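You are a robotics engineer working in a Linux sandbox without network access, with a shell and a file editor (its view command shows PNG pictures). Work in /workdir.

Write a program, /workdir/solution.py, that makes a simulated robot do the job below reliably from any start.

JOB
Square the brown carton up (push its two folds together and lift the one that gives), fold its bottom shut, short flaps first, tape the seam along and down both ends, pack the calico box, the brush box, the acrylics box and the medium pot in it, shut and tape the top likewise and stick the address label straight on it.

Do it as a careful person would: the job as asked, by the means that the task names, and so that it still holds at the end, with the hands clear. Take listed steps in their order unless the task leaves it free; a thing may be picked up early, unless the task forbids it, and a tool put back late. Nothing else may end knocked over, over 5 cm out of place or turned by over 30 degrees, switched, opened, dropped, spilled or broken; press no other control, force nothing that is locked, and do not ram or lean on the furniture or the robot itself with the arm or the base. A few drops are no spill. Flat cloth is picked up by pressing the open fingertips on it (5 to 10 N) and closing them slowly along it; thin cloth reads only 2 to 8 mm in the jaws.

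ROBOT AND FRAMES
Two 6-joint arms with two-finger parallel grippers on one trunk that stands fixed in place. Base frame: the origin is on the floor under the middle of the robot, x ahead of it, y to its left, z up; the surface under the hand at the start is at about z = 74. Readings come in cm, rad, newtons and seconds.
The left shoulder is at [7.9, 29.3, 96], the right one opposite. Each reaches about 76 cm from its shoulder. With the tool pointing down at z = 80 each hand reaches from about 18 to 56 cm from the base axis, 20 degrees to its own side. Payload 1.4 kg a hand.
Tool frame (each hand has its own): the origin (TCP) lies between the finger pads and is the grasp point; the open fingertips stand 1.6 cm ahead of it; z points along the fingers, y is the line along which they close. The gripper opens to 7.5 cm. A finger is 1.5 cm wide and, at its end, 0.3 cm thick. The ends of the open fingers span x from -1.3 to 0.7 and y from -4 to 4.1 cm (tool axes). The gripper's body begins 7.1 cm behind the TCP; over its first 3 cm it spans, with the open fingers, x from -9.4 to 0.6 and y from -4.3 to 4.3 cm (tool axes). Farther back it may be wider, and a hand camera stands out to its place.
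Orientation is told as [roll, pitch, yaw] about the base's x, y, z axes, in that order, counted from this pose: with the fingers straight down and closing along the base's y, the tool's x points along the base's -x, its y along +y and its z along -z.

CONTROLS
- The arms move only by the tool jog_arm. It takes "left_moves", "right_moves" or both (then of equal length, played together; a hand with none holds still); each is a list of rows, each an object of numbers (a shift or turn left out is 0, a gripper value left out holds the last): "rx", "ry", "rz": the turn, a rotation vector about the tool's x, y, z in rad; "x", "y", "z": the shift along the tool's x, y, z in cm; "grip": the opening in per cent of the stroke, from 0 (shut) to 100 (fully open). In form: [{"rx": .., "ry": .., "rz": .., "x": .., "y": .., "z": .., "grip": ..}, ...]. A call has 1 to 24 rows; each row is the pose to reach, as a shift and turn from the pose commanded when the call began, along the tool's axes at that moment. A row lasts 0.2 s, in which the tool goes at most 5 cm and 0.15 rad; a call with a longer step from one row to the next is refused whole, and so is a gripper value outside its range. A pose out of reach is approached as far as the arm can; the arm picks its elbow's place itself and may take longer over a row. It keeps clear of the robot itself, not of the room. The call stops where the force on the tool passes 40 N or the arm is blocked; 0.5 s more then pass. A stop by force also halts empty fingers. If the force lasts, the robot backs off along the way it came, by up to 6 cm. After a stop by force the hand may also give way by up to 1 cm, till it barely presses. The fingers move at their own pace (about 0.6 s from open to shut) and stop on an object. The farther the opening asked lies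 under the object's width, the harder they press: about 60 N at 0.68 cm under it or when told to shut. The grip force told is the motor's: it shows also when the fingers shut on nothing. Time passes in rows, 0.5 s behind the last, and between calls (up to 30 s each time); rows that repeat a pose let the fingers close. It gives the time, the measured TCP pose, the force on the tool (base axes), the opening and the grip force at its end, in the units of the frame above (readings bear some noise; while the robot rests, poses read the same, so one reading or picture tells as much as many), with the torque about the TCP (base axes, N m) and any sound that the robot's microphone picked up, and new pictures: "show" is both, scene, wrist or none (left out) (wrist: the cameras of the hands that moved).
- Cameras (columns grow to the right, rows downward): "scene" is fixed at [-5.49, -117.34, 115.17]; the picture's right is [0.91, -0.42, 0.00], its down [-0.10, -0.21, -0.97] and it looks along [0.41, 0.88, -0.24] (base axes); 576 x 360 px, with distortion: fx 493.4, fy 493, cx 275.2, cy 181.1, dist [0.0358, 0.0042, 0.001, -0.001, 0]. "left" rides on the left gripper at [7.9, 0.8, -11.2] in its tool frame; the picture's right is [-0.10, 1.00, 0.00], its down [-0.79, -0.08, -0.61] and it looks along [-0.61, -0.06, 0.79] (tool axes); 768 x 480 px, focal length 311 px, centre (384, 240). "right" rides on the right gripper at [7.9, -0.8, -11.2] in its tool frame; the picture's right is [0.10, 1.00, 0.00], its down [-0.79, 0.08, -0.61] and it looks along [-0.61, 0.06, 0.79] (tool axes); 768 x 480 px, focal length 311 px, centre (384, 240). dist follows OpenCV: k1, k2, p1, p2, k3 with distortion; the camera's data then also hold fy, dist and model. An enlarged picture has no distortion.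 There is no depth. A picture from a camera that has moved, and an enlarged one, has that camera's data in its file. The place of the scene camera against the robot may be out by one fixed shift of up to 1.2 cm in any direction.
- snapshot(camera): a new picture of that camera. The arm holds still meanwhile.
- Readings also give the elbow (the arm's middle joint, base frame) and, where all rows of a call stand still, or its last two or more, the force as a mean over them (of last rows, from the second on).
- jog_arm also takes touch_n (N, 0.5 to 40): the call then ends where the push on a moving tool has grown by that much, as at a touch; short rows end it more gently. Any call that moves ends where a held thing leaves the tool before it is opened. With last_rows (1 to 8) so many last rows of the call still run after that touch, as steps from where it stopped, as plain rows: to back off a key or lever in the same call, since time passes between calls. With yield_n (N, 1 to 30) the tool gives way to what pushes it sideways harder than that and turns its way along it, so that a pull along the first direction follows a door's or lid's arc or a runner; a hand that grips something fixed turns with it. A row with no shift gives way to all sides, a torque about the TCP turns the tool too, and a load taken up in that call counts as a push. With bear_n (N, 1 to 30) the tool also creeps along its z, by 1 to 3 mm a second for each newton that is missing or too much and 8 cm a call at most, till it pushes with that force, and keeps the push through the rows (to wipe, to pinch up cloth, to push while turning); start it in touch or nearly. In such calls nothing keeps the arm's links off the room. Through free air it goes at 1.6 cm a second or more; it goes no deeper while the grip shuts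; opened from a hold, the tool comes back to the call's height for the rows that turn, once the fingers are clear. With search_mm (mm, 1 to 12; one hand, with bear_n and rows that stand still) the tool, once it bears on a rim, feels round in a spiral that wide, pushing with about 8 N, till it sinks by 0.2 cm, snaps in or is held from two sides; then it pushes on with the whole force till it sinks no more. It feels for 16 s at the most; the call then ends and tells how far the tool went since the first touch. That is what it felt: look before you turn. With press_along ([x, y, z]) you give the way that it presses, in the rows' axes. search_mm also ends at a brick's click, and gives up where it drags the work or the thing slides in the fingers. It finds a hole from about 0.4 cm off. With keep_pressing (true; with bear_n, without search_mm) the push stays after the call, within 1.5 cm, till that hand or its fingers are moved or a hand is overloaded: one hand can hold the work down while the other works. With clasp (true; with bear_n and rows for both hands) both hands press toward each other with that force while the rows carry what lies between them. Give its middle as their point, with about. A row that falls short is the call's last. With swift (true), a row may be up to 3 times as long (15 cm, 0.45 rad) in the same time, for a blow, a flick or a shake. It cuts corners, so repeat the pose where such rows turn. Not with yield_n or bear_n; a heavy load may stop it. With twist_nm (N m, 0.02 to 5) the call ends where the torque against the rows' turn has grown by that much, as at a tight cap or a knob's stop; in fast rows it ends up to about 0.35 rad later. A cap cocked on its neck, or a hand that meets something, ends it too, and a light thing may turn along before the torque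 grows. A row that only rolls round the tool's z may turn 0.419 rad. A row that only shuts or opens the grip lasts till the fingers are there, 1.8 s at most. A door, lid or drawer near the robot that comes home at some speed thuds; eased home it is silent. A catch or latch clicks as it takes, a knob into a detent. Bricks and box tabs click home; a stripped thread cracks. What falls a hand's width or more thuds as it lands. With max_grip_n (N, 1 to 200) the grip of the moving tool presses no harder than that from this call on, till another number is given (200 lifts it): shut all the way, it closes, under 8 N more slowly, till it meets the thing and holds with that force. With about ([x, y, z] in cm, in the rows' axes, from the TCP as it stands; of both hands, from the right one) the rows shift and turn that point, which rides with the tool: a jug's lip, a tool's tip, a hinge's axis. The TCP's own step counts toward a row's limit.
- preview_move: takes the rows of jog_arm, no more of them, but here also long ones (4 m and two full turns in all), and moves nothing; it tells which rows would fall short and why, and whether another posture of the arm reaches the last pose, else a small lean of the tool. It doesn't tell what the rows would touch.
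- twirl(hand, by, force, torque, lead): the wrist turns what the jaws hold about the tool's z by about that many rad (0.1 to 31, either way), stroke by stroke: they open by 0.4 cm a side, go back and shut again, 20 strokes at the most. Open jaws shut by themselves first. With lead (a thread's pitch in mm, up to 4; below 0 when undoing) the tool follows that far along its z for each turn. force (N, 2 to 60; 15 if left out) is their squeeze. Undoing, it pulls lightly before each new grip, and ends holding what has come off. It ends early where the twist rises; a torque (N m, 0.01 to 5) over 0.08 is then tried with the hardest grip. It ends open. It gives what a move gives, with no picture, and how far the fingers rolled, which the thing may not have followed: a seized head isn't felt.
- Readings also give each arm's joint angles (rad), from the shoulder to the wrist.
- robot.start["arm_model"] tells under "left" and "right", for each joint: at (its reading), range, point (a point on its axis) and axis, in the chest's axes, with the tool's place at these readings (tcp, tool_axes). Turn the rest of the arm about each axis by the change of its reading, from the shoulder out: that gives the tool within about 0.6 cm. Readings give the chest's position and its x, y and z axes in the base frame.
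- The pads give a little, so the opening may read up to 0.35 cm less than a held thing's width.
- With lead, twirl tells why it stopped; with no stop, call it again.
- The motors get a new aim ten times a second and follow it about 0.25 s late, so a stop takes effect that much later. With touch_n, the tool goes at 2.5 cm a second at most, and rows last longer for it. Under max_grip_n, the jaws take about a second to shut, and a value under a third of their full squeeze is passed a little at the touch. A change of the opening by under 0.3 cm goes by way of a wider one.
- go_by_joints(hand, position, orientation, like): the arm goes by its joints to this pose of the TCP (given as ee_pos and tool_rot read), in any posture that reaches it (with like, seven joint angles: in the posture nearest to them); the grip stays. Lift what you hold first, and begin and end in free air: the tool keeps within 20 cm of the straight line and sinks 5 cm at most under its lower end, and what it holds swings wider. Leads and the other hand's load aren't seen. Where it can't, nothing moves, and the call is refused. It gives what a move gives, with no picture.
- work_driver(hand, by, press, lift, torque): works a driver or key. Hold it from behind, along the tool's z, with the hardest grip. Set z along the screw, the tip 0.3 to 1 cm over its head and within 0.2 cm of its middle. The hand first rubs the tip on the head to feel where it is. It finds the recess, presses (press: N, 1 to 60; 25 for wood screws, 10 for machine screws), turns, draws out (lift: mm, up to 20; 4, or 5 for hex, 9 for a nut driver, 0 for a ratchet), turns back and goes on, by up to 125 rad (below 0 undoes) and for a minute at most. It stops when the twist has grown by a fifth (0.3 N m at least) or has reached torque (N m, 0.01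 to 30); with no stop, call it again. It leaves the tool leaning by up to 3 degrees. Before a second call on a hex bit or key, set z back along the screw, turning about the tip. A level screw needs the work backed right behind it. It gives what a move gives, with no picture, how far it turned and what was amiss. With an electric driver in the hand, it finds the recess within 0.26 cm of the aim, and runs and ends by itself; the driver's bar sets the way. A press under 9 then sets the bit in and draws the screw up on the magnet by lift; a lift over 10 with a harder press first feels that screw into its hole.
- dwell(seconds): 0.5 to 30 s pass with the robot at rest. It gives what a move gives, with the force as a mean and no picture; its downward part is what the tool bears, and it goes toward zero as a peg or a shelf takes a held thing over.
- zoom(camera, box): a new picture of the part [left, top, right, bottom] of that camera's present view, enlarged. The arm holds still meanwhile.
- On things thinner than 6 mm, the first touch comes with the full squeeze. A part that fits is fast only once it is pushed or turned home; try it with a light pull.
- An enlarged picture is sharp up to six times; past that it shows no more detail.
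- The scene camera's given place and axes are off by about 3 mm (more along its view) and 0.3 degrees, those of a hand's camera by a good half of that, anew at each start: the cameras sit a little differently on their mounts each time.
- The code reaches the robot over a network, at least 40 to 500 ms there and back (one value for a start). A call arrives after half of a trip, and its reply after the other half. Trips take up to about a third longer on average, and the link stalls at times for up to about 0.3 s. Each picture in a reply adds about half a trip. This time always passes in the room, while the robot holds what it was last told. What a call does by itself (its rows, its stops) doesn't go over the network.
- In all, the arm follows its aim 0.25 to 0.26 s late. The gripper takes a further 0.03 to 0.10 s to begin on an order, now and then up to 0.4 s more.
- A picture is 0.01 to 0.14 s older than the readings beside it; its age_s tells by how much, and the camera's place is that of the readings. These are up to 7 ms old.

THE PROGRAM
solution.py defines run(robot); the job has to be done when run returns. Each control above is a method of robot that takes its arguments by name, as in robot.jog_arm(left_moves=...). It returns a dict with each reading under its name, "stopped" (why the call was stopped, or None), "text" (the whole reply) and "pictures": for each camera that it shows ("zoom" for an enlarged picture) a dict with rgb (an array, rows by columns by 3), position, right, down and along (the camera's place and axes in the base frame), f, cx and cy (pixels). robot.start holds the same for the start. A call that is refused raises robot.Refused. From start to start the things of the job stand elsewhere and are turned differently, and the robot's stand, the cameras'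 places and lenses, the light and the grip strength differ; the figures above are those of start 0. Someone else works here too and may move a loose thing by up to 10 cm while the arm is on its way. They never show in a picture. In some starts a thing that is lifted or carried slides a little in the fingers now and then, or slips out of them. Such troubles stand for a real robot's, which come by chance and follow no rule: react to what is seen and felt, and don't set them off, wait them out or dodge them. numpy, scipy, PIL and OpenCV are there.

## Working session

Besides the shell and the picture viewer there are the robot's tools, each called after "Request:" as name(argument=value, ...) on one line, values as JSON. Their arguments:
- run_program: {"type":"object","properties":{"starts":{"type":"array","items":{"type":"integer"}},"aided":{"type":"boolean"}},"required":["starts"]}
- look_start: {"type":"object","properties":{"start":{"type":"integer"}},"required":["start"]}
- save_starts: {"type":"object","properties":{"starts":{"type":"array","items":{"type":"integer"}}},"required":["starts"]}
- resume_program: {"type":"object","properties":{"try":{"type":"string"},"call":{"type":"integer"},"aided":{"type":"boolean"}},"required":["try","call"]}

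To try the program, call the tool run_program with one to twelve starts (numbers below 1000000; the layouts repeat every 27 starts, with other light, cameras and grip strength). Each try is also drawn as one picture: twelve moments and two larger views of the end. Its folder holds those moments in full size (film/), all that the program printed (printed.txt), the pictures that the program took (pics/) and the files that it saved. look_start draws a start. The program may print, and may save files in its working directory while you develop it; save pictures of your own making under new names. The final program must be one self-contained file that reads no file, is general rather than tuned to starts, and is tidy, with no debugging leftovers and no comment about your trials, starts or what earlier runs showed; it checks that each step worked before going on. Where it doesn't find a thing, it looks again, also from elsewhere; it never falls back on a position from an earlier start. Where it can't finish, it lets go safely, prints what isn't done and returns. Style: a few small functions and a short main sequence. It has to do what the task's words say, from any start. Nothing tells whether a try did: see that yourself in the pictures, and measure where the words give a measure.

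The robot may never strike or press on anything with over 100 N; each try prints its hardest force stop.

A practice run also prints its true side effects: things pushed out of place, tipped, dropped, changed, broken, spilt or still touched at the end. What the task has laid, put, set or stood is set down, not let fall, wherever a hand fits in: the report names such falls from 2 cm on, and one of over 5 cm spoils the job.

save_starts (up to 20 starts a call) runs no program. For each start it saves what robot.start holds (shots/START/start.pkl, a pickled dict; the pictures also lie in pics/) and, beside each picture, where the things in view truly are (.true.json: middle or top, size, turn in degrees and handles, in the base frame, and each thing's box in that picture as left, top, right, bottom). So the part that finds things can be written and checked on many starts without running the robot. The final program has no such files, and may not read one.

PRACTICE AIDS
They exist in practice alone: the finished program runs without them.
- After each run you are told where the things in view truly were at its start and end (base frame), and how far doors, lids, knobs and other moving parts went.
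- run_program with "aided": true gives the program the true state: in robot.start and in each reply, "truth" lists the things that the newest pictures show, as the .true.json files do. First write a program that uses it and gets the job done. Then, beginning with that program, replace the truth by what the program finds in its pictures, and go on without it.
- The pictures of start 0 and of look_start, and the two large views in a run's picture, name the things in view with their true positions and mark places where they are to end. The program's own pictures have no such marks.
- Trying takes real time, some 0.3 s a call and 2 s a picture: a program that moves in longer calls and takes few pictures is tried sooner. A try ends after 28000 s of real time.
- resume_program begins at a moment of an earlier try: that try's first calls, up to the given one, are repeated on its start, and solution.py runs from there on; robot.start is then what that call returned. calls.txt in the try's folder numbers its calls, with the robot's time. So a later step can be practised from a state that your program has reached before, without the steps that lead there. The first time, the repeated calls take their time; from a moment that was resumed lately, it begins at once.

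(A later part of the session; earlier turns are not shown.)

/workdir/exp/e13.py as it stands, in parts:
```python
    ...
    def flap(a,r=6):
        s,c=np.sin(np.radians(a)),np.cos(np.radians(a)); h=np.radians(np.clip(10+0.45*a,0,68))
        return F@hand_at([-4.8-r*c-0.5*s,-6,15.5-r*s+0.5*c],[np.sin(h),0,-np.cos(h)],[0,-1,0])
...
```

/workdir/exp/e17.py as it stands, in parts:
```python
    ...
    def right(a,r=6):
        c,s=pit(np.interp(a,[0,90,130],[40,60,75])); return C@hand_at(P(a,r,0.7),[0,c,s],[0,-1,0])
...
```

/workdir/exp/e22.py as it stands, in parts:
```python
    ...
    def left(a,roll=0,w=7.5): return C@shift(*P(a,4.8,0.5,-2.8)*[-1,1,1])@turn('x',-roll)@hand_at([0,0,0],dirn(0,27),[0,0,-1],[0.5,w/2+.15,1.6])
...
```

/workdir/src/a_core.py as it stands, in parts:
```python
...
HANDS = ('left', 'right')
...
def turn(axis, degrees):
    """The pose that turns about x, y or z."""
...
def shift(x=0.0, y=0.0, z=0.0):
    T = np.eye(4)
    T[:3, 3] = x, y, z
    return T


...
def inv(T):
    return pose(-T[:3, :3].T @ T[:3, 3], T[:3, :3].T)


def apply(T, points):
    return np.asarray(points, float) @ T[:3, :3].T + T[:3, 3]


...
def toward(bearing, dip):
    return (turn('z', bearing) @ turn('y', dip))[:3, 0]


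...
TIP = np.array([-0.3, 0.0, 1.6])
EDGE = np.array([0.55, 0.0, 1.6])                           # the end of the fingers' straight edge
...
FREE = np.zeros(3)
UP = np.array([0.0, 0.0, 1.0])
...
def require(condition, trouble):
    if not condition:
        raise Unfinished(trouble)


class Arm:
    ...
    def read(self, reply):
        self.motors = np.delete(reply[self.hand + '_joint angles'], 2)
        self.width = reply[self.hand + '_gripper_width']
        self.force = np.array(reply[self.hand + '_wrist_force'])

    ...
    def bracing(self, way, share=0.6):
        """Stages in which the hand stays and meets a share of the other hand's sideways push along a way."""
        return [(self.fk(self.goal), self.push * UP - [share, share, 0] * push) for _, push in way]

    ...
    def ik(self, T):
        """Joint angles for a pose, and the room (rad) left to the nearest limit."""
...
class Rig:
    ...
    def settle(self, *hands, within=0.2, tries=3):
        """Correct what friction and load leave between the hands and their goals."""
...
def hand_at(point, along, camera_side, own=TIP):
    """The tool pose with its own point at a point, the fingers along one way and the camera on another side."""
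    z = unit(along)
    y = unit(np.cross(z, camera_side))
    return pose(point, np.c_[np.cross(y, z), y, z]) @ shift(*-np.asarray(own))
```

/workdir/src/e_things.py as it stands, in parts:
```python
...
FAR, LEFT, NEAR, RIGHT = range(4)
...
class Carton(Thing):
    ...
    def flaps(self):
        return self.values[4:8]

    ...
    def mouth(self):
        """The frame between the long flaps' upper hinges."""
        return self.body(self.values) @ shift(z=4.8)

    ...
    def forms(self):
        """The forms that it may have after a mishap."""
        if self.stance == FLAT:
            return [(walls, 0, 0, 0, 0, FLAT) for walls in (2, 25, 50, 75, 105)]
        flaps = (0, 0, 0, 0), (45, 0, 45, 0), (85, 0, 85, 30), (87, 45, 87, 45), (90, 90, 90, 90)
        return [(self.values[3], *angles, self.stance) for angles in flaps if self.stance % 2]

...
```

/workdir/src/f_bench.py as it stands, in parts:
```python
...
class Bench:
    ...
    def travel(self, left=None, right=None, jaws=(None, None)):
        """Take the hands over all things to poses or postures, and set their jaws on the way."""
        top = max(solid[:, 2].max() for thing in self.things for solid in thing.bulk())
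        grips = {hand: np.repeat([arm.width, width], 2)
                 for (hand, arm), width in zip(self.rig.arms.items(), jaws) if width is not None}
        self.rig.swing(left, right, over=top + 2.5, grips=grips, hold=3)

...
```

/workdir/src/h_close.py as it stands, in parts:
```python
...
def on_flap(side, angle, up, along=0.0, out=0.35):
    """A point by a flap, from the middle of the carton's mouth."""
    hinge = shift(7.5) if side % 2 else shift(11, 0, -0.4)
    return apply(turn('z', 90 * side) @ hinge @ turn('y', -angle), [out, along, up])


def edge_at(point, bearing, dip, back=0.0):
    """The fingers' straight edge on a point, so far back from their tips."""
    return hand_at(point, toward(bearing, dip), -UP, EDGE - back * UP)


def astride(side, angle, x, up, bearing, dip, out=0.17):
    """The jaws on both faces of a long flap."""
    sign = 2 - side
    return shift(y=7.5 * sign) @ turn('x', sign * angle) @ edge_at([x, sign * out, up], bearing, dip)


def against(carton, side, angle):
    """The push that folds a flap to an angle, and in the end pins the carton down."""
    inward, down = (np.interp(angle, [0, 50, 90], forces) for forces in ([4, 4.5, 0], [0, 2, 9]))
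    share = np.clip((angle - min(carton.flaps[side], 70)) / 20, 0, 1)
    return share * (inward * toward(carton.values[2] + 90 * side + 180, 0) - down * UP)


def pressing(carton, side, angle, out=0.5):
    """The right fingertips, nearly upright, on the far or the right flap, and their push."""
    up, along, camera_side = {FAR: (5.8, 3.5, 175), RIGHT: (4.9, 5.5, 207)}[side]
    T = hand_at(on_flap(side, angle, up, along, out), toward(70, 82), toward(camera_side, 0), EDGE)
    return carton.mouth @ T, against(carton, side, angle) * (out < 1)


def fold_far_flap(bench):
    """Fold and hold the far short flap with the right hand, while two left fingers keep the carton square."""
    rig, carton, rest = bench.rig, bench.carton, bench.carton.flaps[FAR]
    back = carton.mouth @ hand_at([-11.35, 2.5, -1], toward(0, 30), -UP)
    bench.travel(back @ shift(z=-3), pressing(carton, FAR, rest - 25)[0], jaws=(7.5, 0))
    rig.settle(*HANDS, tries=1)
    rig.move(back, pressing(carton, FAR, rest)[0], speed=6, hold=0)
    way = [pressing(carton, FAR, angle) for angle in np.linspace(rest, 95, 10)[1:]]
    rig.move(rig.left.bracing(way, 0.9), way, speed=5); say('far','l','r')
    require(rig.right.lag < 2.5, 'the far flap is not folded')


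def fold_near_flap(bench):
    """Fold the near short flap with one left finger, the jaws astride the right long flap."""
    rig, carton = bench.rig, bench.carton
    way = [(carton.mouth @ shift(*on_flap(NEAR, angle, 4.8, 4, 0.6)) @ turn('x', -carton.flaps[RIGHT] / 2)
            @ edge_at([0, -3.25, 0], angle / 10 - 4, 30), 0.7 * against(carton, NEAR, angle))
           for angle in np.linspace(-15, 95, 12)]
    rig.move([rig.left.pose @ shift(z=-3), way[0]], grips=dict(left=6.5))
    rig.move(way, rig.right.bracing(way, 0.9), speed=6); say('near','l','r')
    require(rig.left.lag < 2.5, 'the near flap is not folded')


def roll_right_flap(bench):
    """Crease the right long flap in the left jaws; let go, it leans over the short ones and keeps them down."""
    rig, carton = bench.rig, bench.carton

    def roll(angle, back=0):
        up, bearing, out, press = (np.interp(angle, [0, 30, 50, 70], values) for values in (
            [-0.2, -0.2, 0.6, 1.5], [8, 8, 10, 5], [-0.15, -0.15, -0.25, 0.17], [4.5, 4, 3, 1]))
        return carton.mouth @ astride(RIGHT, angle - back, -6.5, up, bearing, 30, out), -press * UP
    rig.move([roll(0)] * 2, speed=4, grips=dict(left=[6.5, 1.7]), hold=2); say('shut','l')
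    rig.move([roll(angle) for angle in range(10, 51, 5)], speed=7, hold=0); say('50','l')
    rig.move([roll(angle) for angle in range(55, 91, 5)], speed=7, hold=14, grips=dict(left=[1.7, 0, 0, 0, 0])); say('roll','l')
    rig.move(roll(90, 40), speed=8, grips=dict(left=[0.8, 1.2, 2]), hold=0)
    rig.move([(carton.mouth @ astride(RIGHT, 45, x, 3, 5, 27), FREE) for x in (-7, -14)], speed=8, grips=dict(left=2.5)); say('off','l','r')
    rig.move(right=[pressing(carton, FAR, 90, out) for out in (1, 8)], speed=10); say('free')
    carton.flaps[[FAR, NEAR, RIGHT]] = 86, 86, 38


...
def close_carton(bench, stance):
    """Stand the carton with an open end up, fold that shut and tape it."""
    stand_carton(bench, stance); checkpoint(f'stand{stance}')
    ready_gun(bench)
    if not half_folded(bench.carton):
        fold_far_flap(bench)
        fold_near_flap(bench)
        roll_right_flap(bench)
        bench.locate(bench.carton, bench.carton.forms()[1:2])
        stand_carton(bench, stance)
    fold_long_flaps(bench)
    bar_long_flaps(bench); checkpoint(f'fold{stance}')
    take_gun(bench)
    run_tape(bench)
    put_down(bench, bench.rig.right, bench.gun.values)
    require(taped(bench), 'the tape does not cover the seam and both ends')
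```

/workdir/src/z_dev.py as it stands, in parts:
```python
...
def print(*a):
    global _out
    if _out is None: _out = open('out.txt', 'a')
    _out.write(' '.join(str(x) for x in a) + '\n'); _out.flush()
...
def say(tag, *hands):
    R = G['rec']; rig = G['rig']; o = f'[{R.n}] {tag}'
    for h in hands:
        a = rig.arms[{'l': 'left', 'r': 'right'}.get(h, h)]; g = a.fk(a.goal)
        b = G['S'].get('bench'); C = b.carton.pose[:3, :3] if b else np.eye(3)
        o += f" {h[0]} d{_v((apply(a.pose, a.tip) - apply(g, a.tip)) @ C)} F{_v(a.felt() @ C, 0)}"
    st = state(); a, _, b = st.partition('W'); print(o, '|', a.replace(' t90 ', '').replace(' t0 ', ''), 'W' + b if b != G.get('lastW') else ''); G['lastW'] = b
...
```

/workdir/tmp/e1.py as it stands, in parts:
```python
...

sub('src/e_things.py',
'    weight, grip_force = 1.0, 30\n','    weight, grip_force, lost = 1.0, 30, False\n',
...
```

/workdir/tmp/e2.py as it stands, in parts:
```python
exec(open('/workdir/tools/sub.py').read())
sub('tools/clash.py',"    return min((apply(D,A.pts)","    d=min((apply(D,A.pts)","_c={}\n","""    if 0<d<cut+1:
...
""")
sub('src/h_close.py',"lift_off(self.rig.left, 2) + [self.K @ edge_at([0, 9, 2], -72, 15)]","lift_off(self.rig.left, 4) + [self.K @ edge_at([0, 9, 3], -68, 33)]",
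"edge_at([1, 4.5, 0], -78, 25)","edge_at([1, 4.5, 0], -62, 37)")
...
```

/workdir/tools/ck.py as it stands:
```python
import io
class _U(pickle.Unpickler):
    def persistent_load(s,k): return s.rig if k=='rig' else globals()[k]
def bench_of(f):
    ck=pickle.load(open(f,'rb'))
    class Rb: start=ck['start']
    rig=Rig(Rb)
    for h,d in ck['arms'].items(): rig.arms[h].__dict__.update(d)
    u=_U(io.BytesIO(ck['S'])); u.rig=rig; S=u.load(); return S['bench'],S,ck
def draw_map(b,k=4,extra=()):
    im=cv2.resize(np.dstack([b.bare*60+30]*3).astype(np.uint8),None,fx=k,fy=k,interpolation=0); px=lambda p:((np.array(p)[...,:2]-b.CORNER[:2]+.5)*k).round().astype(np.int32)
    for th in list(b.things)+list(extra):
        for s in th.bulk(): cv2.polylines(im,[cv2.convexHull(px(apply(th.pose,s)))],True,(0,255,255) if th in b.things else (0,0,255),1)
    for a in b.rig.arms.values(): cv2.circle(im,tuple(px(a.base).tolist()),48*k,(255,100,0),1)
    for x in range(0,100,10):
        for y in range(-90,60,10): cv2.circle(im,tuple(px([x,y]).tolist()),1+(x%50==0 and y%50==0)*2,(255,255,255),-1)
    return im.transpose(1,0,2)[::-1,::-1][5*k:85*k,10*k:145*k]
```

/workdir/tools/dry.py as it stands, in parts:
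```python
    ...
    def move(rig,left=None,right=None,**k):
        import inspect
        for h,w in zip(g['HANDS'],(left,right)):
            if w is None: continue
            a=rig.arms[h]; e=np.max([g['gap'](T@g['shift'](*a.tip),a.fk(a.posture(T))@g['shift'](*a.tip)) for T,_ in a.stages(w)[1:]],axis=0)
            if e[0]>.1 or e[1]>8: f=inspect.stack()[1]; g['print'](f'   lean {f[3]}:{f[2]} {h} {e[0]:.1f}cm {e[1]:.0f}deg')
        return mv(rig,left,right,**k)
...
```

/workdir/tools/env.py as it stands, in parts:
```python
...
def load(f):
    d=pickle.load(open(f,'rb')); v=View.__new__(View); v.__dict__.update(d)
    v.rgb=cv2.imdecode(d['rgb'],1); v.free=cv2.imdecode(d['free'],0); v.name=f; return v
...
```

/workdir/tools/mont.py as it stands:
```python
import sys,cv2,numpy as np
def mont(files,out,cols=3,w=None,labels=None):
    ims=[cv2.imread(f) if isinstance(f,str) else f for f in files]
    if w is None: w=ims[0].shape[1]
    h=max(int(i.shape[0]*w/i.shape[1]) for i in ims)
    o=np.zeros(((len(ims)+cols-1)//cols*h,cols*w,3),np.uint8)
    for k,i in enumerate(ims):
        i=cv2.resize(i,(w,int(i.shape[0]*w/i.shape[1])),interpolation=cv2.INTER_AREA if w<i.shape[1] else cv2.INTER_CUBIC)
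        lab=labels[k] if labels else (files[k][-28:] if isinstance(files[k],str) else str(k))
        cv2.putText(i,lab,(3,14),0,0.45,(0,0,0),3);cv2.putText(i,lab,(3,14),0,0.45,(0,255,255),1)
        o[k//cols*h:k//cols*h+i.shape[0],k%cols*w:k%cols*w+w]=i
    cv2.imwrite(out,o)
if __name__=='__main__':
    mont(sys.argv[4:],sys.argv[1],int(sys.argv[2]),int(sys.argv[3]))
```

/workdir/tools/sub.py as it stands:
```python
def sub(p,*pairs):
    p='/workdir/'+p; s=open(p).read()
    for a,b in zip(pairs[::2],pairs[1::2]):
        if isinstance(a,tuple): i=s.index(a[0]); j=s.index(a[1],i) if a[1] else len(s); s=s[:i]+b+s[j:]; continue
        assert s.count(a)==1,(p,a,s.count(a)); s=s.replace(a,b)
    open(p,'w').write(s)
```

```bash
cd /workdir && cat tools/sub.py && cat > tmp/e.py <<'EOF'
exec(open('tools/sub.py').read())
sub('src/h_close.py', ('def against(carton', 'def roll_right_flap'), '''def against(carton, side, angle):
    """The push that folds a flap to an angle; on a long flap it also pins the carton down in the end."""
    force = np.clip((angle - min(carton.flaps[side], 70)) / 5, 0, 4.3) + side % 2 * np.interp(angle, [50, 90], [0, 4.5])
    return force * toward(carton.values[2] + 90 * side + 180, min(angle, 90))


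def upright(carton, point, camera_side=175):
    """The right fingertips, nearly upright, at a point by the carton's mouth."""
    return carton.mouth @ hand_at(point, toward(70, 82), toward(camera_side, 0), EDGE)


def pressing(carton, side, angle, out=0.5):
    """The right fingertips on the far or the right flap, and their push."""
    up, along, camera_side = {FAR: (5.2, 3.5, 175), RIGHT: (4.9, 5.5, 207)}[side]
    return upright(carton, on_flap(side, angle, up, along, out), camera_side), against(carton, side, angle) * (out < 1)


def crease_far_flap(bench):
    """Bend the far short flap in with the right hand, while two left fingers back the carton and keep it square."""
    rig, carton, rest = bench.rig, bench.carton, bench.carton.flaps[FAR]
    back = carton.mouth @ hand_at([-11.35, 2.5, -1], toward(0, 30), -UP)
    bench.travel(back @ shift(z=-3), pressing(carton, FAR, rest - 25)[0], jaws=(7.5, 0))
    rig.settle(*HANDS, tries=1)
    rig.move(back, pressing(carton, FAR, rest)[0], speed=6, hold=0)
    way = [pressing(carton, FAR, angle) for angle in np.linspace(rest, 112, 12)[1:]]
    rig.move(rig.left.bracing(way, 0.9), way, speed=5, hold=5); say('far','l','r')
    require(rig.right.lag < 2.5, 'the far flap is not folded')
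    carton.flaps[FAR] = 62


def fold_short_flaps(bench):
    """Fold the near flap with the left jaws astride the right long one, the right hand backing; then the far flap."""
    rig, carton = bench.rig, bench.carton
    round_end = [(upright(carton, point), FREE) for point in ([6, 3.5, 4], [13, -3, 3.5], [12.8, -4, -1.8], [11.5, -4, -1.8])]
    way = [(carton.mouth @ shift(*on_flap(NEAR, angle, 4.8, 4, 0.6)) @ turn('x', -carton.flaps[RIGHT] / 2)
            @ edge_at([0, -3.25, 0], angle / 10 - 4, 30), against(carton, NEAR, angle))
           for angle in np.linspace(-15, 95, 12)]
    rig.move(right=round_end, speed=10); say('back','r')
    rig.move([rig.left.pose @ shift(z=-3), way[0]], grips=dict(left=6.5))
    rig.move(way, rig.right.bracing(way, 0.9), speed=6); say('near','l','r')
    require(rig.left.lag < 2.5, 'the near flap is not folded')
    rig.move(right=round_end[::-1] + [pressing(carton, FAR, angle) for angle in (70, 80, 92)], speed=8); say('both','l','r')


''')
sub('src/h_close.py','''        fold_far_flap(bench)
        fold_near_flap(bench)
''','''        crease_far_flap(bench)
        fold_short_flaps(bench)
''','forms()[1:2]','forms()[2:3]')
sub('src/e_things.py','(0, 0, 0, 0), (45, 0, 45, 0), (85, 0, 85, 30)','(0, 0, 0, 0), (62, 0, 0, 0), (62, 0, 50, 0), (85, 0, 85, 30)')
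EOF
python3 tmp/e.py && grep -n "def roll_right_flap" src/h_close.py && ./go bottom 'runs/086_start*/ck_square.pkl' nodry; ls runs/086_start1 | head -20; ls -d 08*; cat tools/dry.py | head -60
```

```text
def sub(p,*pairs):
    p='/workdir/'+p; s=open(p).read()
    for a,b in zip(pairs[::2],pairs[1::2]):
        if isinstance(a,tuple): i=s.index(a[0]); j=s.index(a[1],i) if a[1] else len(s); s=s[:i]+b+s[j:]; continue
        assert s.count(a)==1,(p,a,s.count(a)); s=s.replace(a,b)
    open(p,'w').write(s)
66:def roll_right_flap(bench):
09:08:14
calls.txt
ck_cal.pkl
ck_room.pkl
ck_square.pkl
ck_stand1.pkl
film
film.png
log.pkl
out.txt
pics
printed.txt
solution.py
v
# dry run of solution.py with an ideal robot from saved survey views: python3 tools/dry.py [run dirs]
import sys,pickle,os,glob,re
os.environ['OPENBLAS_NUM_THREADS']='1'
import numpy as np,cv2
dirs=[os.path.abspath(d if '/' in d else sorted(glob.glob(f'/workdir/runs/*_start{d}/v/*_sv15.pkl'))[-1].split('/v/')[0]) for d in sys.argv[1:] or ['0']]
_d='/workdir/tmp/dry/'+'_'.join(sys.argv[1:]).replace('/','');os.makedirs(_d,exist_ok=True);os.chdir(_d)
for d in dirs:
    open('out.txt','w').close()
    g={'__name__':'sol'};exec(compile(open('/workdir/solution.py').read().replace('np.arange(-9.5, -15, -0.8)','np.arange(-9.9, -12.4, -0.8)'),'/workdir/solution.py','exec'),g)
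    c=dict(g)
    for f in('body','clash'): exec(open(f'/workdir/tools/{f}.py').read(),c)
    G=g['G']; G['dry']=True; resumed=g['RESUME'] and len(sys.argv)==1
    ck=pickle.load(open(sorted(glob.glob(g['RESUME']))[0] if resumed else d+'/ck_cal.pkl','rb'))
    if not resumed: g['RESUME']=None
    def survey(rig):
        V=[]
        for f in sorted(glob.glob(d+'/v/*_sv*.pkl')):
            e=pickle.load(open(f,'rb')); v=g['View'].__new__(g['View']); v.__dict__.update(e); v.rgb=cv2.imdecode(e['rgb'],1); v.free=cv2.imdecode(e['free'],0); v.grey=rig.arms[v.hand].grey; V.append(v)
        for h,a in rig.arms.items(): a.__dict__.update(ck['arms'][h])
        return V
    g['survey']=survey; g['checkpoint']=lambda n:None; g['keep']=g['shot']=lambda *a,**k:None
    _b={}
    def env():
        b=G['S'].get('bench'); B={}
        for th in b.things if b else []:
            if th.name=='carton':
                for i,s in enumerate(th.shape(th.values)): B[f'carton{i}']=(c['Cvx'](s),np.eye(4))
            else:
                for i,s in enumerate(th.bulk()):
                    k=th.name[:5]+str(i)
                    if k not in _b: _b[k]=c['Cvx'](s if k=='addre0' else np.r_[s,s*[1,1,0]])
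                    B[k]=(_b[k],th.pose)
        return B
    class Fake:
        class Refused(Exception): pass
        def __init__(s):
            s.start=dict(ck['start']);s.start.pop('truth',None);s.a={h:g['Arm'](h,s.start) for h in g['HANDS']};s.q={h:ck['arms'][h]['sent'] for h in s.a};s.w={h:ck['arms'][h]['width'] for h in s.a};s.t=0
        def jog_arm(s,**k):
            r=dict(s.start,text='',stopped=None); Q={}; arms=G['rig'].arms
            for h,a in s.a.items():
                T=a.fk(s.q[h]);worst=9;A=arms[h];Q[h]=[]; w0=s.w[h]
                for m in k.get(h+'_moves',[]):
                    s.q[h],room=a.ik(T@g['pose']([m['x'],m['y'],m['z']],g['matrix']([m['rx'],m['ry'],m['rz']])));s.w[h]=m.get('grip',s.w[h]/.075)*.075
                lag=A.lead*g['FRICTION']/(g['FRICTION']+g['PLAY'])+A.strain(A.goal)
                if h+'_moves' in k:
                    import inspect
                    T,P,X=A.chain(s.q[h]-lag); F=np.linalg.norm(np.linalg.solve(np.c_[np.cross(X,T[:3,3]-P),X],lag*g['STIFFNESS'])[:3]); e=g['gap'](T,A.fk(s.q[h]))[0]
                    if e-.38*F>3.9: g['print']('  ','>'.join(f[3] for f in inspect.stack()[5:9][::-1] if f[3] not in('run','experiment','<lambda>','steps','move','run_joints','persevere','close_carton')),G['rec'].n,f'block{h[0]} {5+.38*F-e:.1f} F{F:.0f}')
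                r[h+'_joint angles']=list(np.insert(s.q[h]-lag-A.bias,2,0));r[h+'_gripper_width']=max(s.w[h],.3)
            s.t+=.2*max(len(k.get(h+'_moves',[])) for h in s.a)+.8; r['time']=s.t
            return r
        def snapshot(s,camera): return dict(pictures=ck['start']['pictures'])
        def zoom(s,camera,box): return dict(pictures={'zoom':ck['start']['pictures']['scene']})
        def dwell(s,seconds): s.t+=seconds; return s.jog_arm()
    rj=g['Rig'].run_joints
    def run_joints(rig,paths,grips=None,**k):
        import inspect
        E=env(); W={}; moving=inspect.stack()[1][3]=="move"; n=max(map(len,paths.values())); o=[]
        for h,p in paths.items():
            q=np.array([s[0] for s in p])-rig.arms[h].offset; x=np.maximum(g['LIMITS'][:,0]-q,q-g['LIMITS'][:,1]).max(0)ls: cannot access '08*': No such file or directory
```

```bash
cd /workdir && ./go bottom 'runs/086_start*/ck_square.pkl' 2>&1 | cut -c1-200 | head -50
```

```text
09:08:19
## dry resume
   lean crease_far_flap:1315 right 0.0cm 16deg
   lean crease_far_flap:1317 right 0.0cm 14deg
   lean roll_right_flap:1349 right 0.0cm 11deg
   close_carton>bar_long_flaps>travel>swing 144 LR 2.0 tipA-body @6/11
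   close_carton>bar_long_flaps 145 LR 2.2 tipA-body @2/15
   roll_to>roll 168 LR 3.1 tipA-groller @13/13
   lean along_seam:1500 left 0.0cm 13deg
   run_tape>along_seam 169 LR 3.1 tipA-groller @2/10
   down_near_end>roll 176 rK 2.0 motor-trunk @16/16
   lean down_near_end:1508 left 0.0cm 9deg
   roll_to>roll 178 rK 2.0 motor-trunk @6/6
   roll 183 blockl 0.9 F16
end 201 calls 310 s real 7 cpu 8
```

Request:
resume_program(try="086_start1", call=83, aided=true)

```text
start 1: the program ran to its end; ended at 616 s after 157 calls; force stops 0; side effects: none; picture: runs/087_start1/film.png
truly, at the start (base frame, cm): brown carton middle [52.3, -15.9, 74.2], turned -78.0 degrees; calico box middle [35.0, -1.7, 75.8], turned 29.0 degrees; brown carton inside top [48.1, -16.8, 81.8], turned -78.0 degrees; brush box middle [35.4, 5.4, 75.0], turned 13.0 degrees; acrylics box middle [26.8, 19.9, 75.7], turned -138.0 degrees; medium pot middle [38.7, 26.0, 75.9], turned -125.0 degrees; address label middle [45.8, 15.9, 81.5], turned -57.0 degrees; brown carton left bottom flap middle [43.5, -14.2, 74.8], turned to 0.0 degrees (shut 90.0, open 0.0); brown carton front bottom flap middle [43.8, -17.7, 74.2], turned to 0.0 degrees (shut 90.0, open 0.0); brown carton left wall middle [51.5, -12.5, 74.8], turned to 2.0 degrees (shut 90.0, open 0.0); brown carton back bottom flap middle [47.0, -32.4, 75.1], turned to 0.0 degrees (shut 90.0, open 0.0); label feeder middle [49.0, 17.9, 77.7], turned -57.0 degrees; brown carton left top flap middle [59.6, -10.8, 74.8], turned to 0.0 degrees (shut 90.0, open 0.0); brown carton right bottom flap middle [48.1, -35.7, 74.4], turned to -0.0 degrees (shut 90.0, open 0.0); brown carton front top flap middle [60.7, -14.1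, 74.2], turned to 0.0 degrees (shut 90.0, open 0.0); brown carton back wall middle [55.4, -30.6, 75.1], turned to 178.0 degrees (shut 90.0, open 0.0)
truly, at the end (base frame, cm): brown carton middle [41.5, -21.9, 86.4], turned -38.0 degrees; calico box middle [29.3, 11.8, 75.8], turned 27.0 degrees; brown carton inside top [46.3, -15.8, 90.4], turned -38.0 degrees; brush box middle [35.4, 5.4, 75.0], turned 13.0 degrees; acrylics box middle [26.8, 19.9, 75.7], turned -138.0 degrees; medium pot middle [38.7, 26.0, 75.9], turned -125.0 degrees; address label middle [45.8, 15.9, 81.5], turned -57.0 degrees; brown carton left bottom flap middle [40.7, -11.5, 90.6], turned to 89.9 degrees (shut 90.0, open 0.0); brown carton left wall middle [37.7, -9.1, 86.2], turned to 88.2 degrees (shut 90.0, open 0.0); brown carton back bottom flap middle [49.1, -13.1, 90.9], turned to 89.4 degrees (shut 90.0, open 0.0); brown carton front bottom flap middle [43.9, -18.8, 91.1], turned to 90.2 degrees (shut 90.0, open 0.0); brown carton left top flap middle [37.4, -9.2, 78.0], turned to -1.9 degrees (shut 90.0, open 0.0); brown carton back wall middle [51.4, -10.2, 86.0], turned to 91.8 degrees (shut 90.0, open 0.0); brown carton right bottom flap middle [52.3, -20.5, 90.6], turned to 89.9 degrees (shut 90.0, open 0.0); brown carton front top flap middle [41.4, -22.1, 77.8], turned to 0.7 degrees (shut 90.0, open 0.0); brown carton back top flap middle [52.2, -9.1, 77.7], turned to -24.3 degrees (shut 90.0, open 0.0)
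truly, parts that move: brown carton left bottom flap turns from 90 (shut) to 0 (open) degrees: 0 at the start, 0 to 135.4 on the way, 89.9 at the end; brown carton front bottom flap turns from 90 (shut) to 0 (open) degrees: 0 at the start, -0.6 to 90.3 on the way, 90.2 at the end; brown carton left wall turns from 90 (shut) to 0 (open) degrees: 2 at the start, 2 to 135 on the way, 88.2 at the end; brown carton back bottom flap turns from 90 (shut) to 0 (open) degrees: 0 at the start, -0.8 to 89.4 on the way, 89.4 at the end; brown carton left top flap turns from 90 (shut) to 0 (open) degrees: 0 at the start, -1.9 to 1.4 on the way, -1.9 at the end; brown carton right bottom flap turns from 90 (shut) to 0 (open) degrees: -0 at the start, -0 to 109.3 on the way, 89.9 at the end; brown carton front top flap turns from 90 (shut) to 0 (open) degrees: 0 at the start, -0.2 to 0.8 on the way, 0.7 at the end; brown carton back wall turns from 90 (shut) to 0 (open) degrees: 178 at the start, 45 to 178 on the way, 91.8 at the end
```

```bash
cd /workdir && ./show 3 500 '*mishap*' | grep -v heard | cut -c1-150
```

```text
09:16:24
## runs/087_start1
[88] clasp l d.2,-.1,.3 F6,-0,0 r d.4,0,-.1 F-6,-1,1 | C0,.3 y0 W90
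[89] down l d.8,-.6,.8 F3,0,-0 r d-1.1,-.3,-.6 F-3,1,1 | C.4,.9 y6 t6  W82
[93] find carton  s0.82 45.9,-14.7,-40.0,86.3  err -.1,-.1,.5,.1 
[98] clasp l d-.3,0,-.2 F8,-0,-0 r d.4,-.9,-.3 F-7,1,-0 | C-.3,.2 y-1 W90
[100] down l d-.4,-.3,.4 F9,-1,-0 r d.4,-.1,.9 F-6,0,-1 | C-.6,.2 y-1 W93 F 0 0 1 1
[104] find carton  s0.84 45.5,-14.4,-43.4,92.9 -1,-0,2,1 err .3,.0,.1,.1 93 F 0 0 1 1
== checkpoint stand1 at call 104, 276 s, real 37
[106] find tape g  s0.90 59.6,-54.6,15.4  err -.1,-.2,-.6 
[109] find tape g  s0.94 59.5,-54.7,15.0  err -.2,-.3,-1.0 
[120] find tape g  s0.89 56.8,-48.9,38.4  err 0,-.2,.4 
[125] far l d-.3,.2,-.3 F1,0,-0 r d5.9,.9,2.3 F-6,1,-7 | C-.2,.1 y2 W87 F 20 0 1 1
Mishap: the far flap is not folded.
   at [125] close_carton>crease_far_flap
[133] find carton  s0.84 43.8,-14.1,-44.9,87.6 15,-1,2,3 err .0,-.4,-.2,.4 87 F 14 0 1 1
== checkpoint stand1 at call 133, 345 s, real 92
[136] find tape g  s0.87 56.5,-49.2,38.5  err -.3,-.5,.5 
[141] far l d-.3,.3,-.5 F-0,0,1 r d1.3,.5,.7 F-1,-0,-5 | C-.2,.4 y2 W88 F 109 0 1 1
[142] back r d.1,-.4,-.8 F-0,0,2 | C-.2,.6 y3 W86 F 58 -1 1 1
[144] near l d.1,.2,.3 F4,-0,-7 r d.6,.0,-.9 F-1,-0,2 | C.2,.9 y2 W87 F 58 -1 95 -1
[145] both l d.0,.2,0 F3,-0,-7 r d-.1,0,-.2 F1,0,-5 | C.2,.9 y2 W87 F 93 -1 99 -1
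[146] shut l d-.2,.7,-.5 F0,-0,-4 | C.2,.9 y2 W87 F 94 -1 107 -0
[147] 50 l d0,.6,-.2 F-4,1,1 | C.2,1.6 y-2 W91 F 94 -1 105 38
[148] roll l d.2,.6,4.5 F4,-2,-3 | C1.4,-.2 y-3 t110  W92 F 96 -1 135 64
[150] off l d.0,.7,-.3 F1,-1,-0 r d.1,.4,-.5 F0,0,-2 | C1.0,-.6 y-12 t92  W90 F 92 -1 85 34
[151] free | C1.0,-.6 y-12 t92  W90 F 85 -1 85 34
[154] find carton  s0.93 44.1,-15.7,-58.0,89.5 86,-2,87,40 err .0,-.5,-.7,-.4 90 F 85 -1 85 34
[157] pinch 0.29 l d-.2,.1,0 F0,-0,-0 | C-.3,.0 y1 t92  W90 F 85 0 85 33
[160] dragged l d.0,-.2,.0 F-1,-0,1 | C-.3,-.2 y0 t91  
[164] find carton  s0.93 45.7,-15.3,-41.8,90.1 87,0,88,38 err .3,-.3,-.1,.3 90 F 85 0 85 33
[167] pinch 0.29 l d-.3,-.3,-.4 F1,0,-0 | C-.5,-.1 y-0 t91  W90 F 85 3 85 32
[170] first l d-.2,.1,-.2 F0,-0,-5 r d-.3,-.6,-.2 F0,1,-9 | C-.4,.1 y1 t92  W88 F 90 2 90 90
[172] 75 l d-.3,.4,-.3 F0,-0,1 r d-.4,-.6,-.2 F0,1,-8 | C-.5,.2 y2 t91  W88 F 90 76 90 90
[176] find carton  s0.71 45.6,-15.5,-39.6,89.1 90,36,91,92 err .1,-.7,.4,.8 88 F 90 40 90 90
   tip 5.0,-3.1,.1
[178] 90 l d0,.1,.5 F-0,-0,-9 r d-.3,-.5,-.2 F0,1,-8 | C-.5,.4 y-0 t91  W88 F 90 87 90 90
[181] find carton  s0.76 45.4,-15.3,-40.0,87.5 80,89,96,89 err -.1,-.5,0,-.7 88 F 90 87 90 90
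   tip 1.0,-2.2,.5
== checkpoint fold1 at call 181, 483 s, real 192
[183] find tape g  s0.87 56.8,-48.8,38.5   
[185] find tape g  s0.90 57.0,-49.6,36.7  err .2,-.9,-1.3 
[191] find tape g  s0.68 57.7,-50.0,38.9  err .5,-.9,1.9 
[195] 14.5,-5.0,8.0 r d.4,-.8,-1.1 F-0,-0,2 | C-.2,.3 y-0 t92  
[196] 12.6,-5.0,5.0 r d.6,-1.2,-2.0 F-1,-1,3 | C-.2,.3 y-0 t92  
[197] 12.7,-5.0,5.0,-5.0,0.0 r d.5,-1.0,-1.8 F-6,-1,3 | C-.2,.3 y-0 t92  
[198] 12.7,-3.9,5.0,-5.0,0.0 r d.4,-.9,-1.2 F-5,0,2 | C-.2,.3 y-0 t92  
[199] 13.1,-0.8,5.0,-5.0,0.0 r d.1,-.9,-.7 F-5,0,2 | C-.2,.3 y-0 t92  
[200] 13.1,-0.4,5.0,-5.0,0.0 r d-.2,-.5,-.2 F-4,1,0 | C-.2,.3 y-0 t92  
[201] 13.1,2.4,2.0 r d0,-.1,0 F-0,-0,0 | C-.2,.3 y-0 t92  
[202] 9.6,2.3,.0,.0,.0 r d-.2,-.3,-.4 F0,0,0 | C-.2,.3 y-0 t92  
[203] 9.7,1.0,.0 r d-.7,-.2,-.4 F0,0,0 | C-.2,.3 y-0 t92  
[204] 9.0,.6,.0,-.3,-7.0 r d0,-.2,-.1 F-0,1,-7 | C-.2,.3 y-0 t92  W88 F 90 89 90 90
[205] 5.7,0.5,10.0,-0.5,-7.0 r d1.0,0,.1 F-1,-0,-6 | C-.2,.3 y-0 t92  
[206] 5.1,0.5,10.0,-0.5,-7.0 r d1.5,0,.2 F-1,0,-7 | C-.2,.3 y-0 t92  
[207] 4.5,0.5,10.0,-0.5,-7.0 r d1.2,-.1,.1 F-1,0,-7 | C-.2,.3 y-0 t92  
[209] -2.0,0.6,25.0,-0.8,-7.5 r d.2,-.1,.2 F-1,0,-7 | C-.2,.3 y-0 t92  
[210] -7.5,0.8,38.0,-0.8,-7.5 r d.3,.1,.4 F-1,-1,-6 | C-.2,.3 y-0 t92  
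[211] -9.6,1.3,42.0,-0.8,-7.5 r d.6,-.1,.2 F-1,-1,-7 | C-.2,.3 y-0 t92  
[212] -9.9,1.3,42.0,-0.8,-7.5 r d.7,-.1,.2 F-2,-1,-6 | C-.2,.3 y-0 t92  
[213] -13.5,0.6,47.0 r d-.1,-.3,-.4 F-1,-1,2 | C-.2,.3 y-0 t92  
[214] brace l d-.5,-.3,-.2 F-0,0,-10 | C-.2,.3 y-0 t92  
[215] -13.5,-1.4,47.0,0.0,0.0 r d0,-.2,-.3 F0,1,-0 | C-.2,.3 y-0 t92  
[216] -12.3,-1.4,47.0 r d-.8,.3,.1 F2,2,-2 | C-.2,.3 y-0 t92  
[217] -13.1,-1.4,47.0,6.0,0.0 r d1.1,-1.1,-.7 F1,2,-5 | C.3,.3 y0 t92  
   [218] !! stopped in row 4 (left hand): blocked (hand on something outside)
[218] -13.1,-1.0,47.0,6.0,0.0 r d1.5,-1.4,-.5 F2,3,-6 | C.6,.2 y1 t92  
[219] -11.7,-5.6,47.0,6.0,0.0 r d1.0,-.1,.7 F-3,-3,-1 | C1.5,.1 y1 t92  
[220] -11.7,-6.0,47.0,6.0,0.0 r d.9,-.4,.1 F4,-1,0 | C1.9,.1 y1 t92  
[222] -14.1,-5.0,28.0 r d-.2,-1.2,-1.1 F1,3,-7 | C1.4,.1 y1 t92  
[225] 24.0,4.0,10.0 r d-1.2,-.1,1.1 F2,3,-5 | t92  
[234] find carton  s0.86 46.8,-16.3,-39.7,87.5 80,89,100,88 err .4,-.2,-1.2,-.7 88 F 90 89 90 90
tape 50,50,49,50,50,49,52,52,53,51,53,56,10,9,10,40,39,35
== checkpoint bottom at call 240, 616 s, real 320
end 240 calls 616 s real 320 cpu 23
```

```bash
cd /workdir && cat tools/log.py tools/at.py; python3 tools/log.py 087_start1 r 122 125; python3 tools/log.py 087_start1 r 139 141; python3 tools/log.py 087_start1 l 145 150; sed -n '125p;148p' runs/087_start1/calls.txt | cut -c1-300; ls runs/087_start1/film
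```

```text
# python3 tools/log.py rundir hand first last
exec(open('/workdir/tools/env.py').read()); exec(open('/workdir/tools/ck.py').read())
np.set_printoptions(precision=1)
d='/workdir/runs/'+sys.argv[1]; cks=glob.glob(d+'/ck_*.pkl') or glob.glob('/workdir/runs/*_'+sys.argv[1][4:]+'/ck_cal.pkl'); b,S,ck=bench_of(sorted(cks)[-1])
for n,k,r in pickle.load(open(d+'/log.pkl','rb')):
    if int(sys.argv[3])<=n<=int(sys.argv[4]) and 'left_ee_pos' in r:
        for h,a in b.rig.arms.items():
            if h[0] in sys.argv[2]: a.read(r); T=a.fk(a.motors+a.offset); print(n,h[0],'q',' '.join(f'{x:.2f}' for x in a.motors),'tip',apply(T,TIP)-[0,0,74],'w',a.width,'F',a.force)
# python3 tools/at.py rundir ck call... : clearances at logged calls
exec(open('/workdir/tools/env.py').read())
for f in('ck','body','clash'): exec(open(f'/workdir/tools/{f}.py').read())
d=sys.argv[1]; b,S,ck=bench_of(sys.argv[2]); L={n:r for n,k,r in pickle.load(open(d+'/log.pkl','rb'))}
E={}
for th in b.things:
    for i,s in enumerate(th.shape(th.values) if th.name=='carton' else [apply(th.pose,np.r_[s,s*[1,1,0]]) for s in th.bulk()]): E[th.name[:5]+str(i)]=(Cvx(s),np.eye(4))
for n in map(int,sys.argv[3:]):
    r=L[n]; B={}
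    for h,a in b.rig.arms.items():
        a.read(r); q=a.motors+a.offset; B[h]=arm_bodies(a,q,a.width); T=a.fk(q)
        own=nearest({k:v for k,v in B[h].items() if k in('cam','stalk','body','finA','finB','tipA','tipB')},{k:v for k,v in B[h].items() if k in('upper','fore','elbow')})
        f=lambda t:f'{t[0]:.1f} {t[1]}-{t[2]}'
        print(n,h,'q',q,'p',T[:3,3],'z',T[:3,2],'x',T[:3,0],'| env',f(nearest(B[h],E)),'trunk',f(nearest(B[h],TRUNK,('upper',))),'own',f(own))
    print('   LR',f(nearest(B['left'],B['right'])))
122 r q 0.07 0.90 0.65 1.27 1.48 0.95 tip [ 58.4 -21.8  21.2] w 0.0 F [0.6 0.  0.9]
123 r q 0.07 0.90 0.65 1.27 1.48 0.95 tip [ 58.4 -21.8  21.2] w 0.0 F [0.1 0.3 0.9]
124 r q 0.09 0.85 0.72 1.25 1.49 1.00 tip [ 57.7 -20.6  21.3] w 0.0 F [ 4.8 -0.3  0.9]
125 r q 0.15 0.96 0.65 1.31 1.63 1.09 tip [ 57.4 -19.6  17.5] w 0.0 F [ 2.1 -3.9  7. ]
139 r q 0.07 0.87 0.67 1.39 1.49 1.02 tip [ 55.3 -21.4  21.2] w 0.0 F [-2.3  0.  -1.1]
140 r q 0.11 0.86 0.67 1.42 1.51 1.05 tip [ 54.3 -19.9  21.3] w 0.0 F [ 0.9 -1.  -0.6]
141 r q 0.18 0.84 0.91 1.30 1.55 1.12 tip [ 52.  -17.2  15.8] w 0.0 F [ 0.6 -0.3  6.5]
145 l q 1.07 0.41 1.92 -0.15 1.87 0.25 tip [ 34.7 -15.   17.5] w 6.46 F [-0.4 -0.1  4.6]
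146 l q 1.08 0.41 1.91 -0.12 1.93 0.28 tip [ 34.4 -14.4  17. ] w 1.66 F [-1.1  0.8  3. ]
147 l q 0.81 0.40 2.08 -0.39 1.30 0.85 tip [ 35.5 -13.6  17.4] w 1.7 F [-2.1  0.5  5.9]
148 l q 0.65 0.70 2.14 -1.26 0.88 1.57 tip [ 36.3 -13.2  21.7] w 0.38 F [-0.8  2.6 15.7]
149 l q 0.78 0.40 2.10 -0.50 1.18 0.86 tip [ 35.2 -14.1  19.2] w 1.98 F [-0.5 -1.3 -0.5]
150 l q 0.79 0.10 2.43 -0.52 1.30 0.77 tip [31.1 -7.7 19.9] w 2.46 F [ 1.5 -2.  -0.8]
125 326.9 s jog_arm
148 398.4 s jog_arm
00_0s.png
01_28s.png
02_70s.png
03_98s.png
04_127s.png
05_163s.png
06_209s.png
07_269s.png
08_339s.png
09_401s.png
10_504s.png
11_616s.png
```

View /workdir/tmp/a.png

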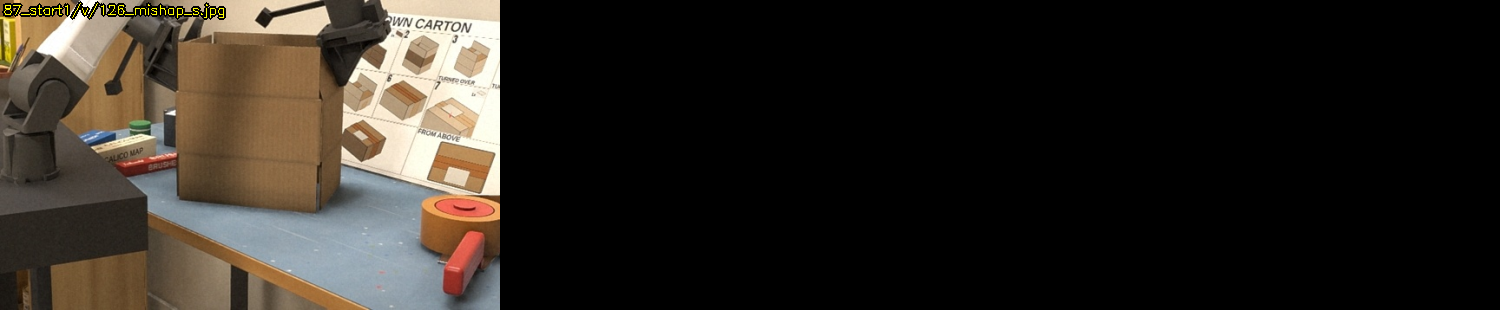

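```bash
cd /workdir && cat tools/env.py tools/ck.py | head -30; cat > tmp/t.py <<'EOF'
exec(open('/workdir/tools/env.py').read()); exec(open('/workdir/tools/ck.py').read())
np.set_printoptions(precision=2)
b,S,ck=bench_of('runs/087_start1/ck_stand1.pkl'); c=b.carton; L=b.rig.left; R=b.rig.right
def roll(angle, back=0):
    up, bearing, out, press = (np.interp(angle, [0, 30, 50, 70], values) for values in ([-0.2, -0.2, 0.6, 1.5], [8, 8, 10, 5], [-0.15, -0.15, -0.25, 0.17], [4.5, 4, 3, 1]))
    return c.mouth @ astride(RIGHT, angle - back, -6.5, up, bearing, 30, out)
for a in (0,50,70,90): print(a,L.ik(roll(a)), apply(roll(a),TIP)-[0,0,74])
log={n:r for n,k,r in pickle.load(open('runs/087_start1/log.pkl','rb'))}
for n in (147,148):
  for t in log[n]['truth']:
    if 'wall' in t['name'] or 'bottom' in t['name']: print(n,t['name'][13:],apply(inv(c.mouth),t['centre']),t['now'])
for off in (0,2.5):
  c.values[:3]=b.stand+[off,0,0]
  for be,dip in ((70,82),(88,64),(88,56),(75,64)):
    print(off,be,dip,[R.ik(c.mouth@hand_at(p,toward(be,dip),toward(175,0),EDGE))[0][2:] for p in ([13.5,3.5,4.5],[9,3.5,4],[6,3.5,-1.9],[11.5,-4,-1.8])])
EOF
python3 tmp/t.py; python3 tools/at.py runs/087_start1 runs/087_start1/ck_stand1.pkl 147 148 | cut -c1-250
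```

```text
import glob,os,pickle,sys,json
os.environ['OPENBLAS_NUM_THREADS']='1'
for f in sorted(glob.glob('/workdir/src/[a-y]_*.py')): exec(compile(open(f).read(),f,'exec'))
np.set_printoptions(precision=2,suppress=True,linewidth=220)
sys.path.insert(0,'/workdir/tools')
from mont import mont
def load(f):
    d=pickle.load(open(f,'rb')); v=View.__new__(View); v.__dict__.update(d)
    v.rgb=cv2.imdecode(d['rgb'],1); v.free=cv2.imdecode(d['free'],0); v.name=f; return v
def start(s): return pickle.load(open(f'/workdir/shots/{s}/start.pkl','rb'))
def truth0(s):
    T={}
    for c in ['scene','left','right']:
        for t in json.load(open(f'/workdir/shots/{s}/pics/000_{c}.true.json'))['things']: T[t['name'].replace('brown carton ','')]=t
    return T
def draw_box(im,v,T,size,col=(0,255,0),k=1):
    P=np.array([[a,b,c] for a in(-1,1) for b in(-1,1) for c in(-1,1)])*np.array(size)/2; uv=((v.project(apply(T,P))+.5)*k-.5)
    for i in range(8):
        for b in(1,2,4):
            if not i&b: cv2.line(im,tuple((uv[i]*16).astype(int).tolist()),tuple((uv[i|b]*16).astype(int).tolist()),col,1,cv2.LINE_AA,4)
def draw_line(im,v,P,col=(0,255,0),closed=False,k=1):
    cv2.polylines(im,[(((v.project(P)+.5)*k-.5)*16).astype(np.int32)],closed,col,1,cv2.LINE_AA,4)

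def survey_views(d):
    V=[load(f) for f in sorted(glob.glob(d+'/v/*_sv*.pkl'))]
    for v in V: v.grey=np.median(V[HANDS.index(v.hand)].rgb[380:450,250:500],axis=(0,1))
    return V,pickle.load(open(d+'/ck_cal.pkl','rb'))['truth']
import io
class _U(pickle.Unpickler):
    def persistent_load(s,k): return s.rig if k=='rig' else globals()[k]
0 (array([ 1.1 ,  0.42,  1.91, -0.18,  1.96,  0.24]), np.float64(1.1440617445325216)) [ 34.33 -14.96  17.74]
50 (array([ 0.83,  0.41,  2.07, -0.45,  1.32,  0.87]), np.float64(0.981874098304572)) [ 35.05 -14.23  17.81]
70 (array([ 0.72,  0.55,  2.15, -0.84,  1.05,  1.16]), np.float64(0.7395389417518121)) [ 35.64 -13.65  18.09]
90 (array([ 0.68,  0.76,  2.15, -1.25,  0.95,  1.56]), np.float64(0.3325543983788761)) [ 35.76 -13.52  17.33]
147 right bottom flap [ 7.6   1.32 -0.7 ] 94.1
147 left bottom flap [-7.32  1.99 -1.4 ] 105.4
147 right wall [11.34  1.24 -4.8 ] 91.0
147 front bottom flap [ 0.16 -3.68  3.  ] 38.2
147 back bottom flap [0.26 9.4  3.8 ] -0.8
147 left wall [-11.    2.   -4.8] 91.0
147 back wall [ 0.33  9.33 -4.8 ] 89.0
148 right bottom flap [8.23 0.68 2.9 ] 96.3
148 back bottom flap [ 0.97 10.1   3.4 ] -0.8
148 left bottom flap [-7.18  1.   -1.6 ] 135.4
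148 front bottom flap [ 0.45 -1.84  5.5 ] 64.2
148 back wall [ 1.95  6.99 -4.6 ] 88.3
148 right wall [12.47 -0.74 -0.3 ] 91.7
148 left wall [-9.59  0.44 -3.6 ] 91.7
0 70 82 [array([0.24, 1.64, 1.51, 0.89]), array([0.24, 1.66, 1.52, 0.95]), array([0.46, 1.46, 1.53, 0.99]), array([0.75, 1.33, 1.5 , 0.81])]
0 88 64 [array([0.24, 1.45, 1.24, 0.85]), array([0.76, 1.19, 1.26, 0.91]), array([1.23, 0.84, 1.28, 0.95]), array([1.24, 0.9 , 1.21, 0.75])]
0 88 56 [array([0.63, 1.15, 1.13, 0.85]), array([1.08, 0.91, 1.16, 0.91]), array([1.43, 0.61, 1.18, 0.95]), array([1.41, 0.72, 1.1 , 0.75])]
0 75 64 [array([0.24, 1.4 , 1.33, 0.89]), array([0.94, 1.05, 1.35, 0.95]), array([1.33, 0.74, 1.37, 0.99]), array([1.38, 0.78, 1.3 , 0.8 ])]
2.5 70 82 [array([0.24, 1.63, 1.51, 0.88]), array([0.24, 1.64, 1.52, 0.94]), array([0.24, 1.55, 1.53, 0.98]), array([0.24, 1.57, 1.5 , 0.81])]
2.5 88 64 [array([0.24, 1.43, 1.24, 0.85]), array([0.24, 1.43, 1.26, 0.9 ]), array([1.01, 0.93, 1.28, 0.95]), array([1.04, 0.99, 1.22, 0.76])]
2.5 88 56 [array([0.24, 1.32, 1.14, 0.85]), array([0.83, 1.02, 1.16, 0.91]), array([1.26, 0.68, 1.18, 0.95]), array([1.24, 0.78, 1.1 , 0.76])]
2.5 75 64 [array([0.24, 1.38, 1.33, 0.89]), array([0.61, 1.2 , 1.35, 0.94]), array([1.15, 0.82, 1.37, 0.99]), array([1.2 , 0.85, 1.3 , 0.8 ])]
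147 left q [ 0.82  0.41  2.07 -0.44  1.33  0.82] p [ 34.55 -12.39  91.95] z [ 0.41 -0.79 -0.45] x [-0.84 -0.14 -0.52] | env -1.0 body-carto7 trunk 9.0 cam-beam own 9.6 body-fore
147 right q [0.19 0.89 0.78 1.33 1.54 1.09] p [ 50.4  -16.09  92.24] z [ 0.12  0.05 -0.99] x [-0.62  0.78 -0.04] | env -0.9 finB-carto1 trunk 4.8 cam-trunk own 4.5 body-fore
   LR 3.9 finB-cam
148 left q [ 0.66  0.71  2.14 -1.31  0.9   1.53] p [ 35.66 -11.77  95.63] z [ 0.24 -0.97  0.03] x [-0.97 -0.24 -0.06] | env -1.4 body-carto7 trunk 10.5 cam-beam own 6.1 finB-fore
148 right q [0.2  0.87 0.76 1.28 1.55 1.09] p [ 52.02 -15.33  93.84] z [ 0.21  0.06 -0.97] x [-0.63  0.78 -0.09] | env -0.3 finA-carto1 trunk 4.9 fore-beam own 5.0 body-fore
   LR 4.0 body-cam
```

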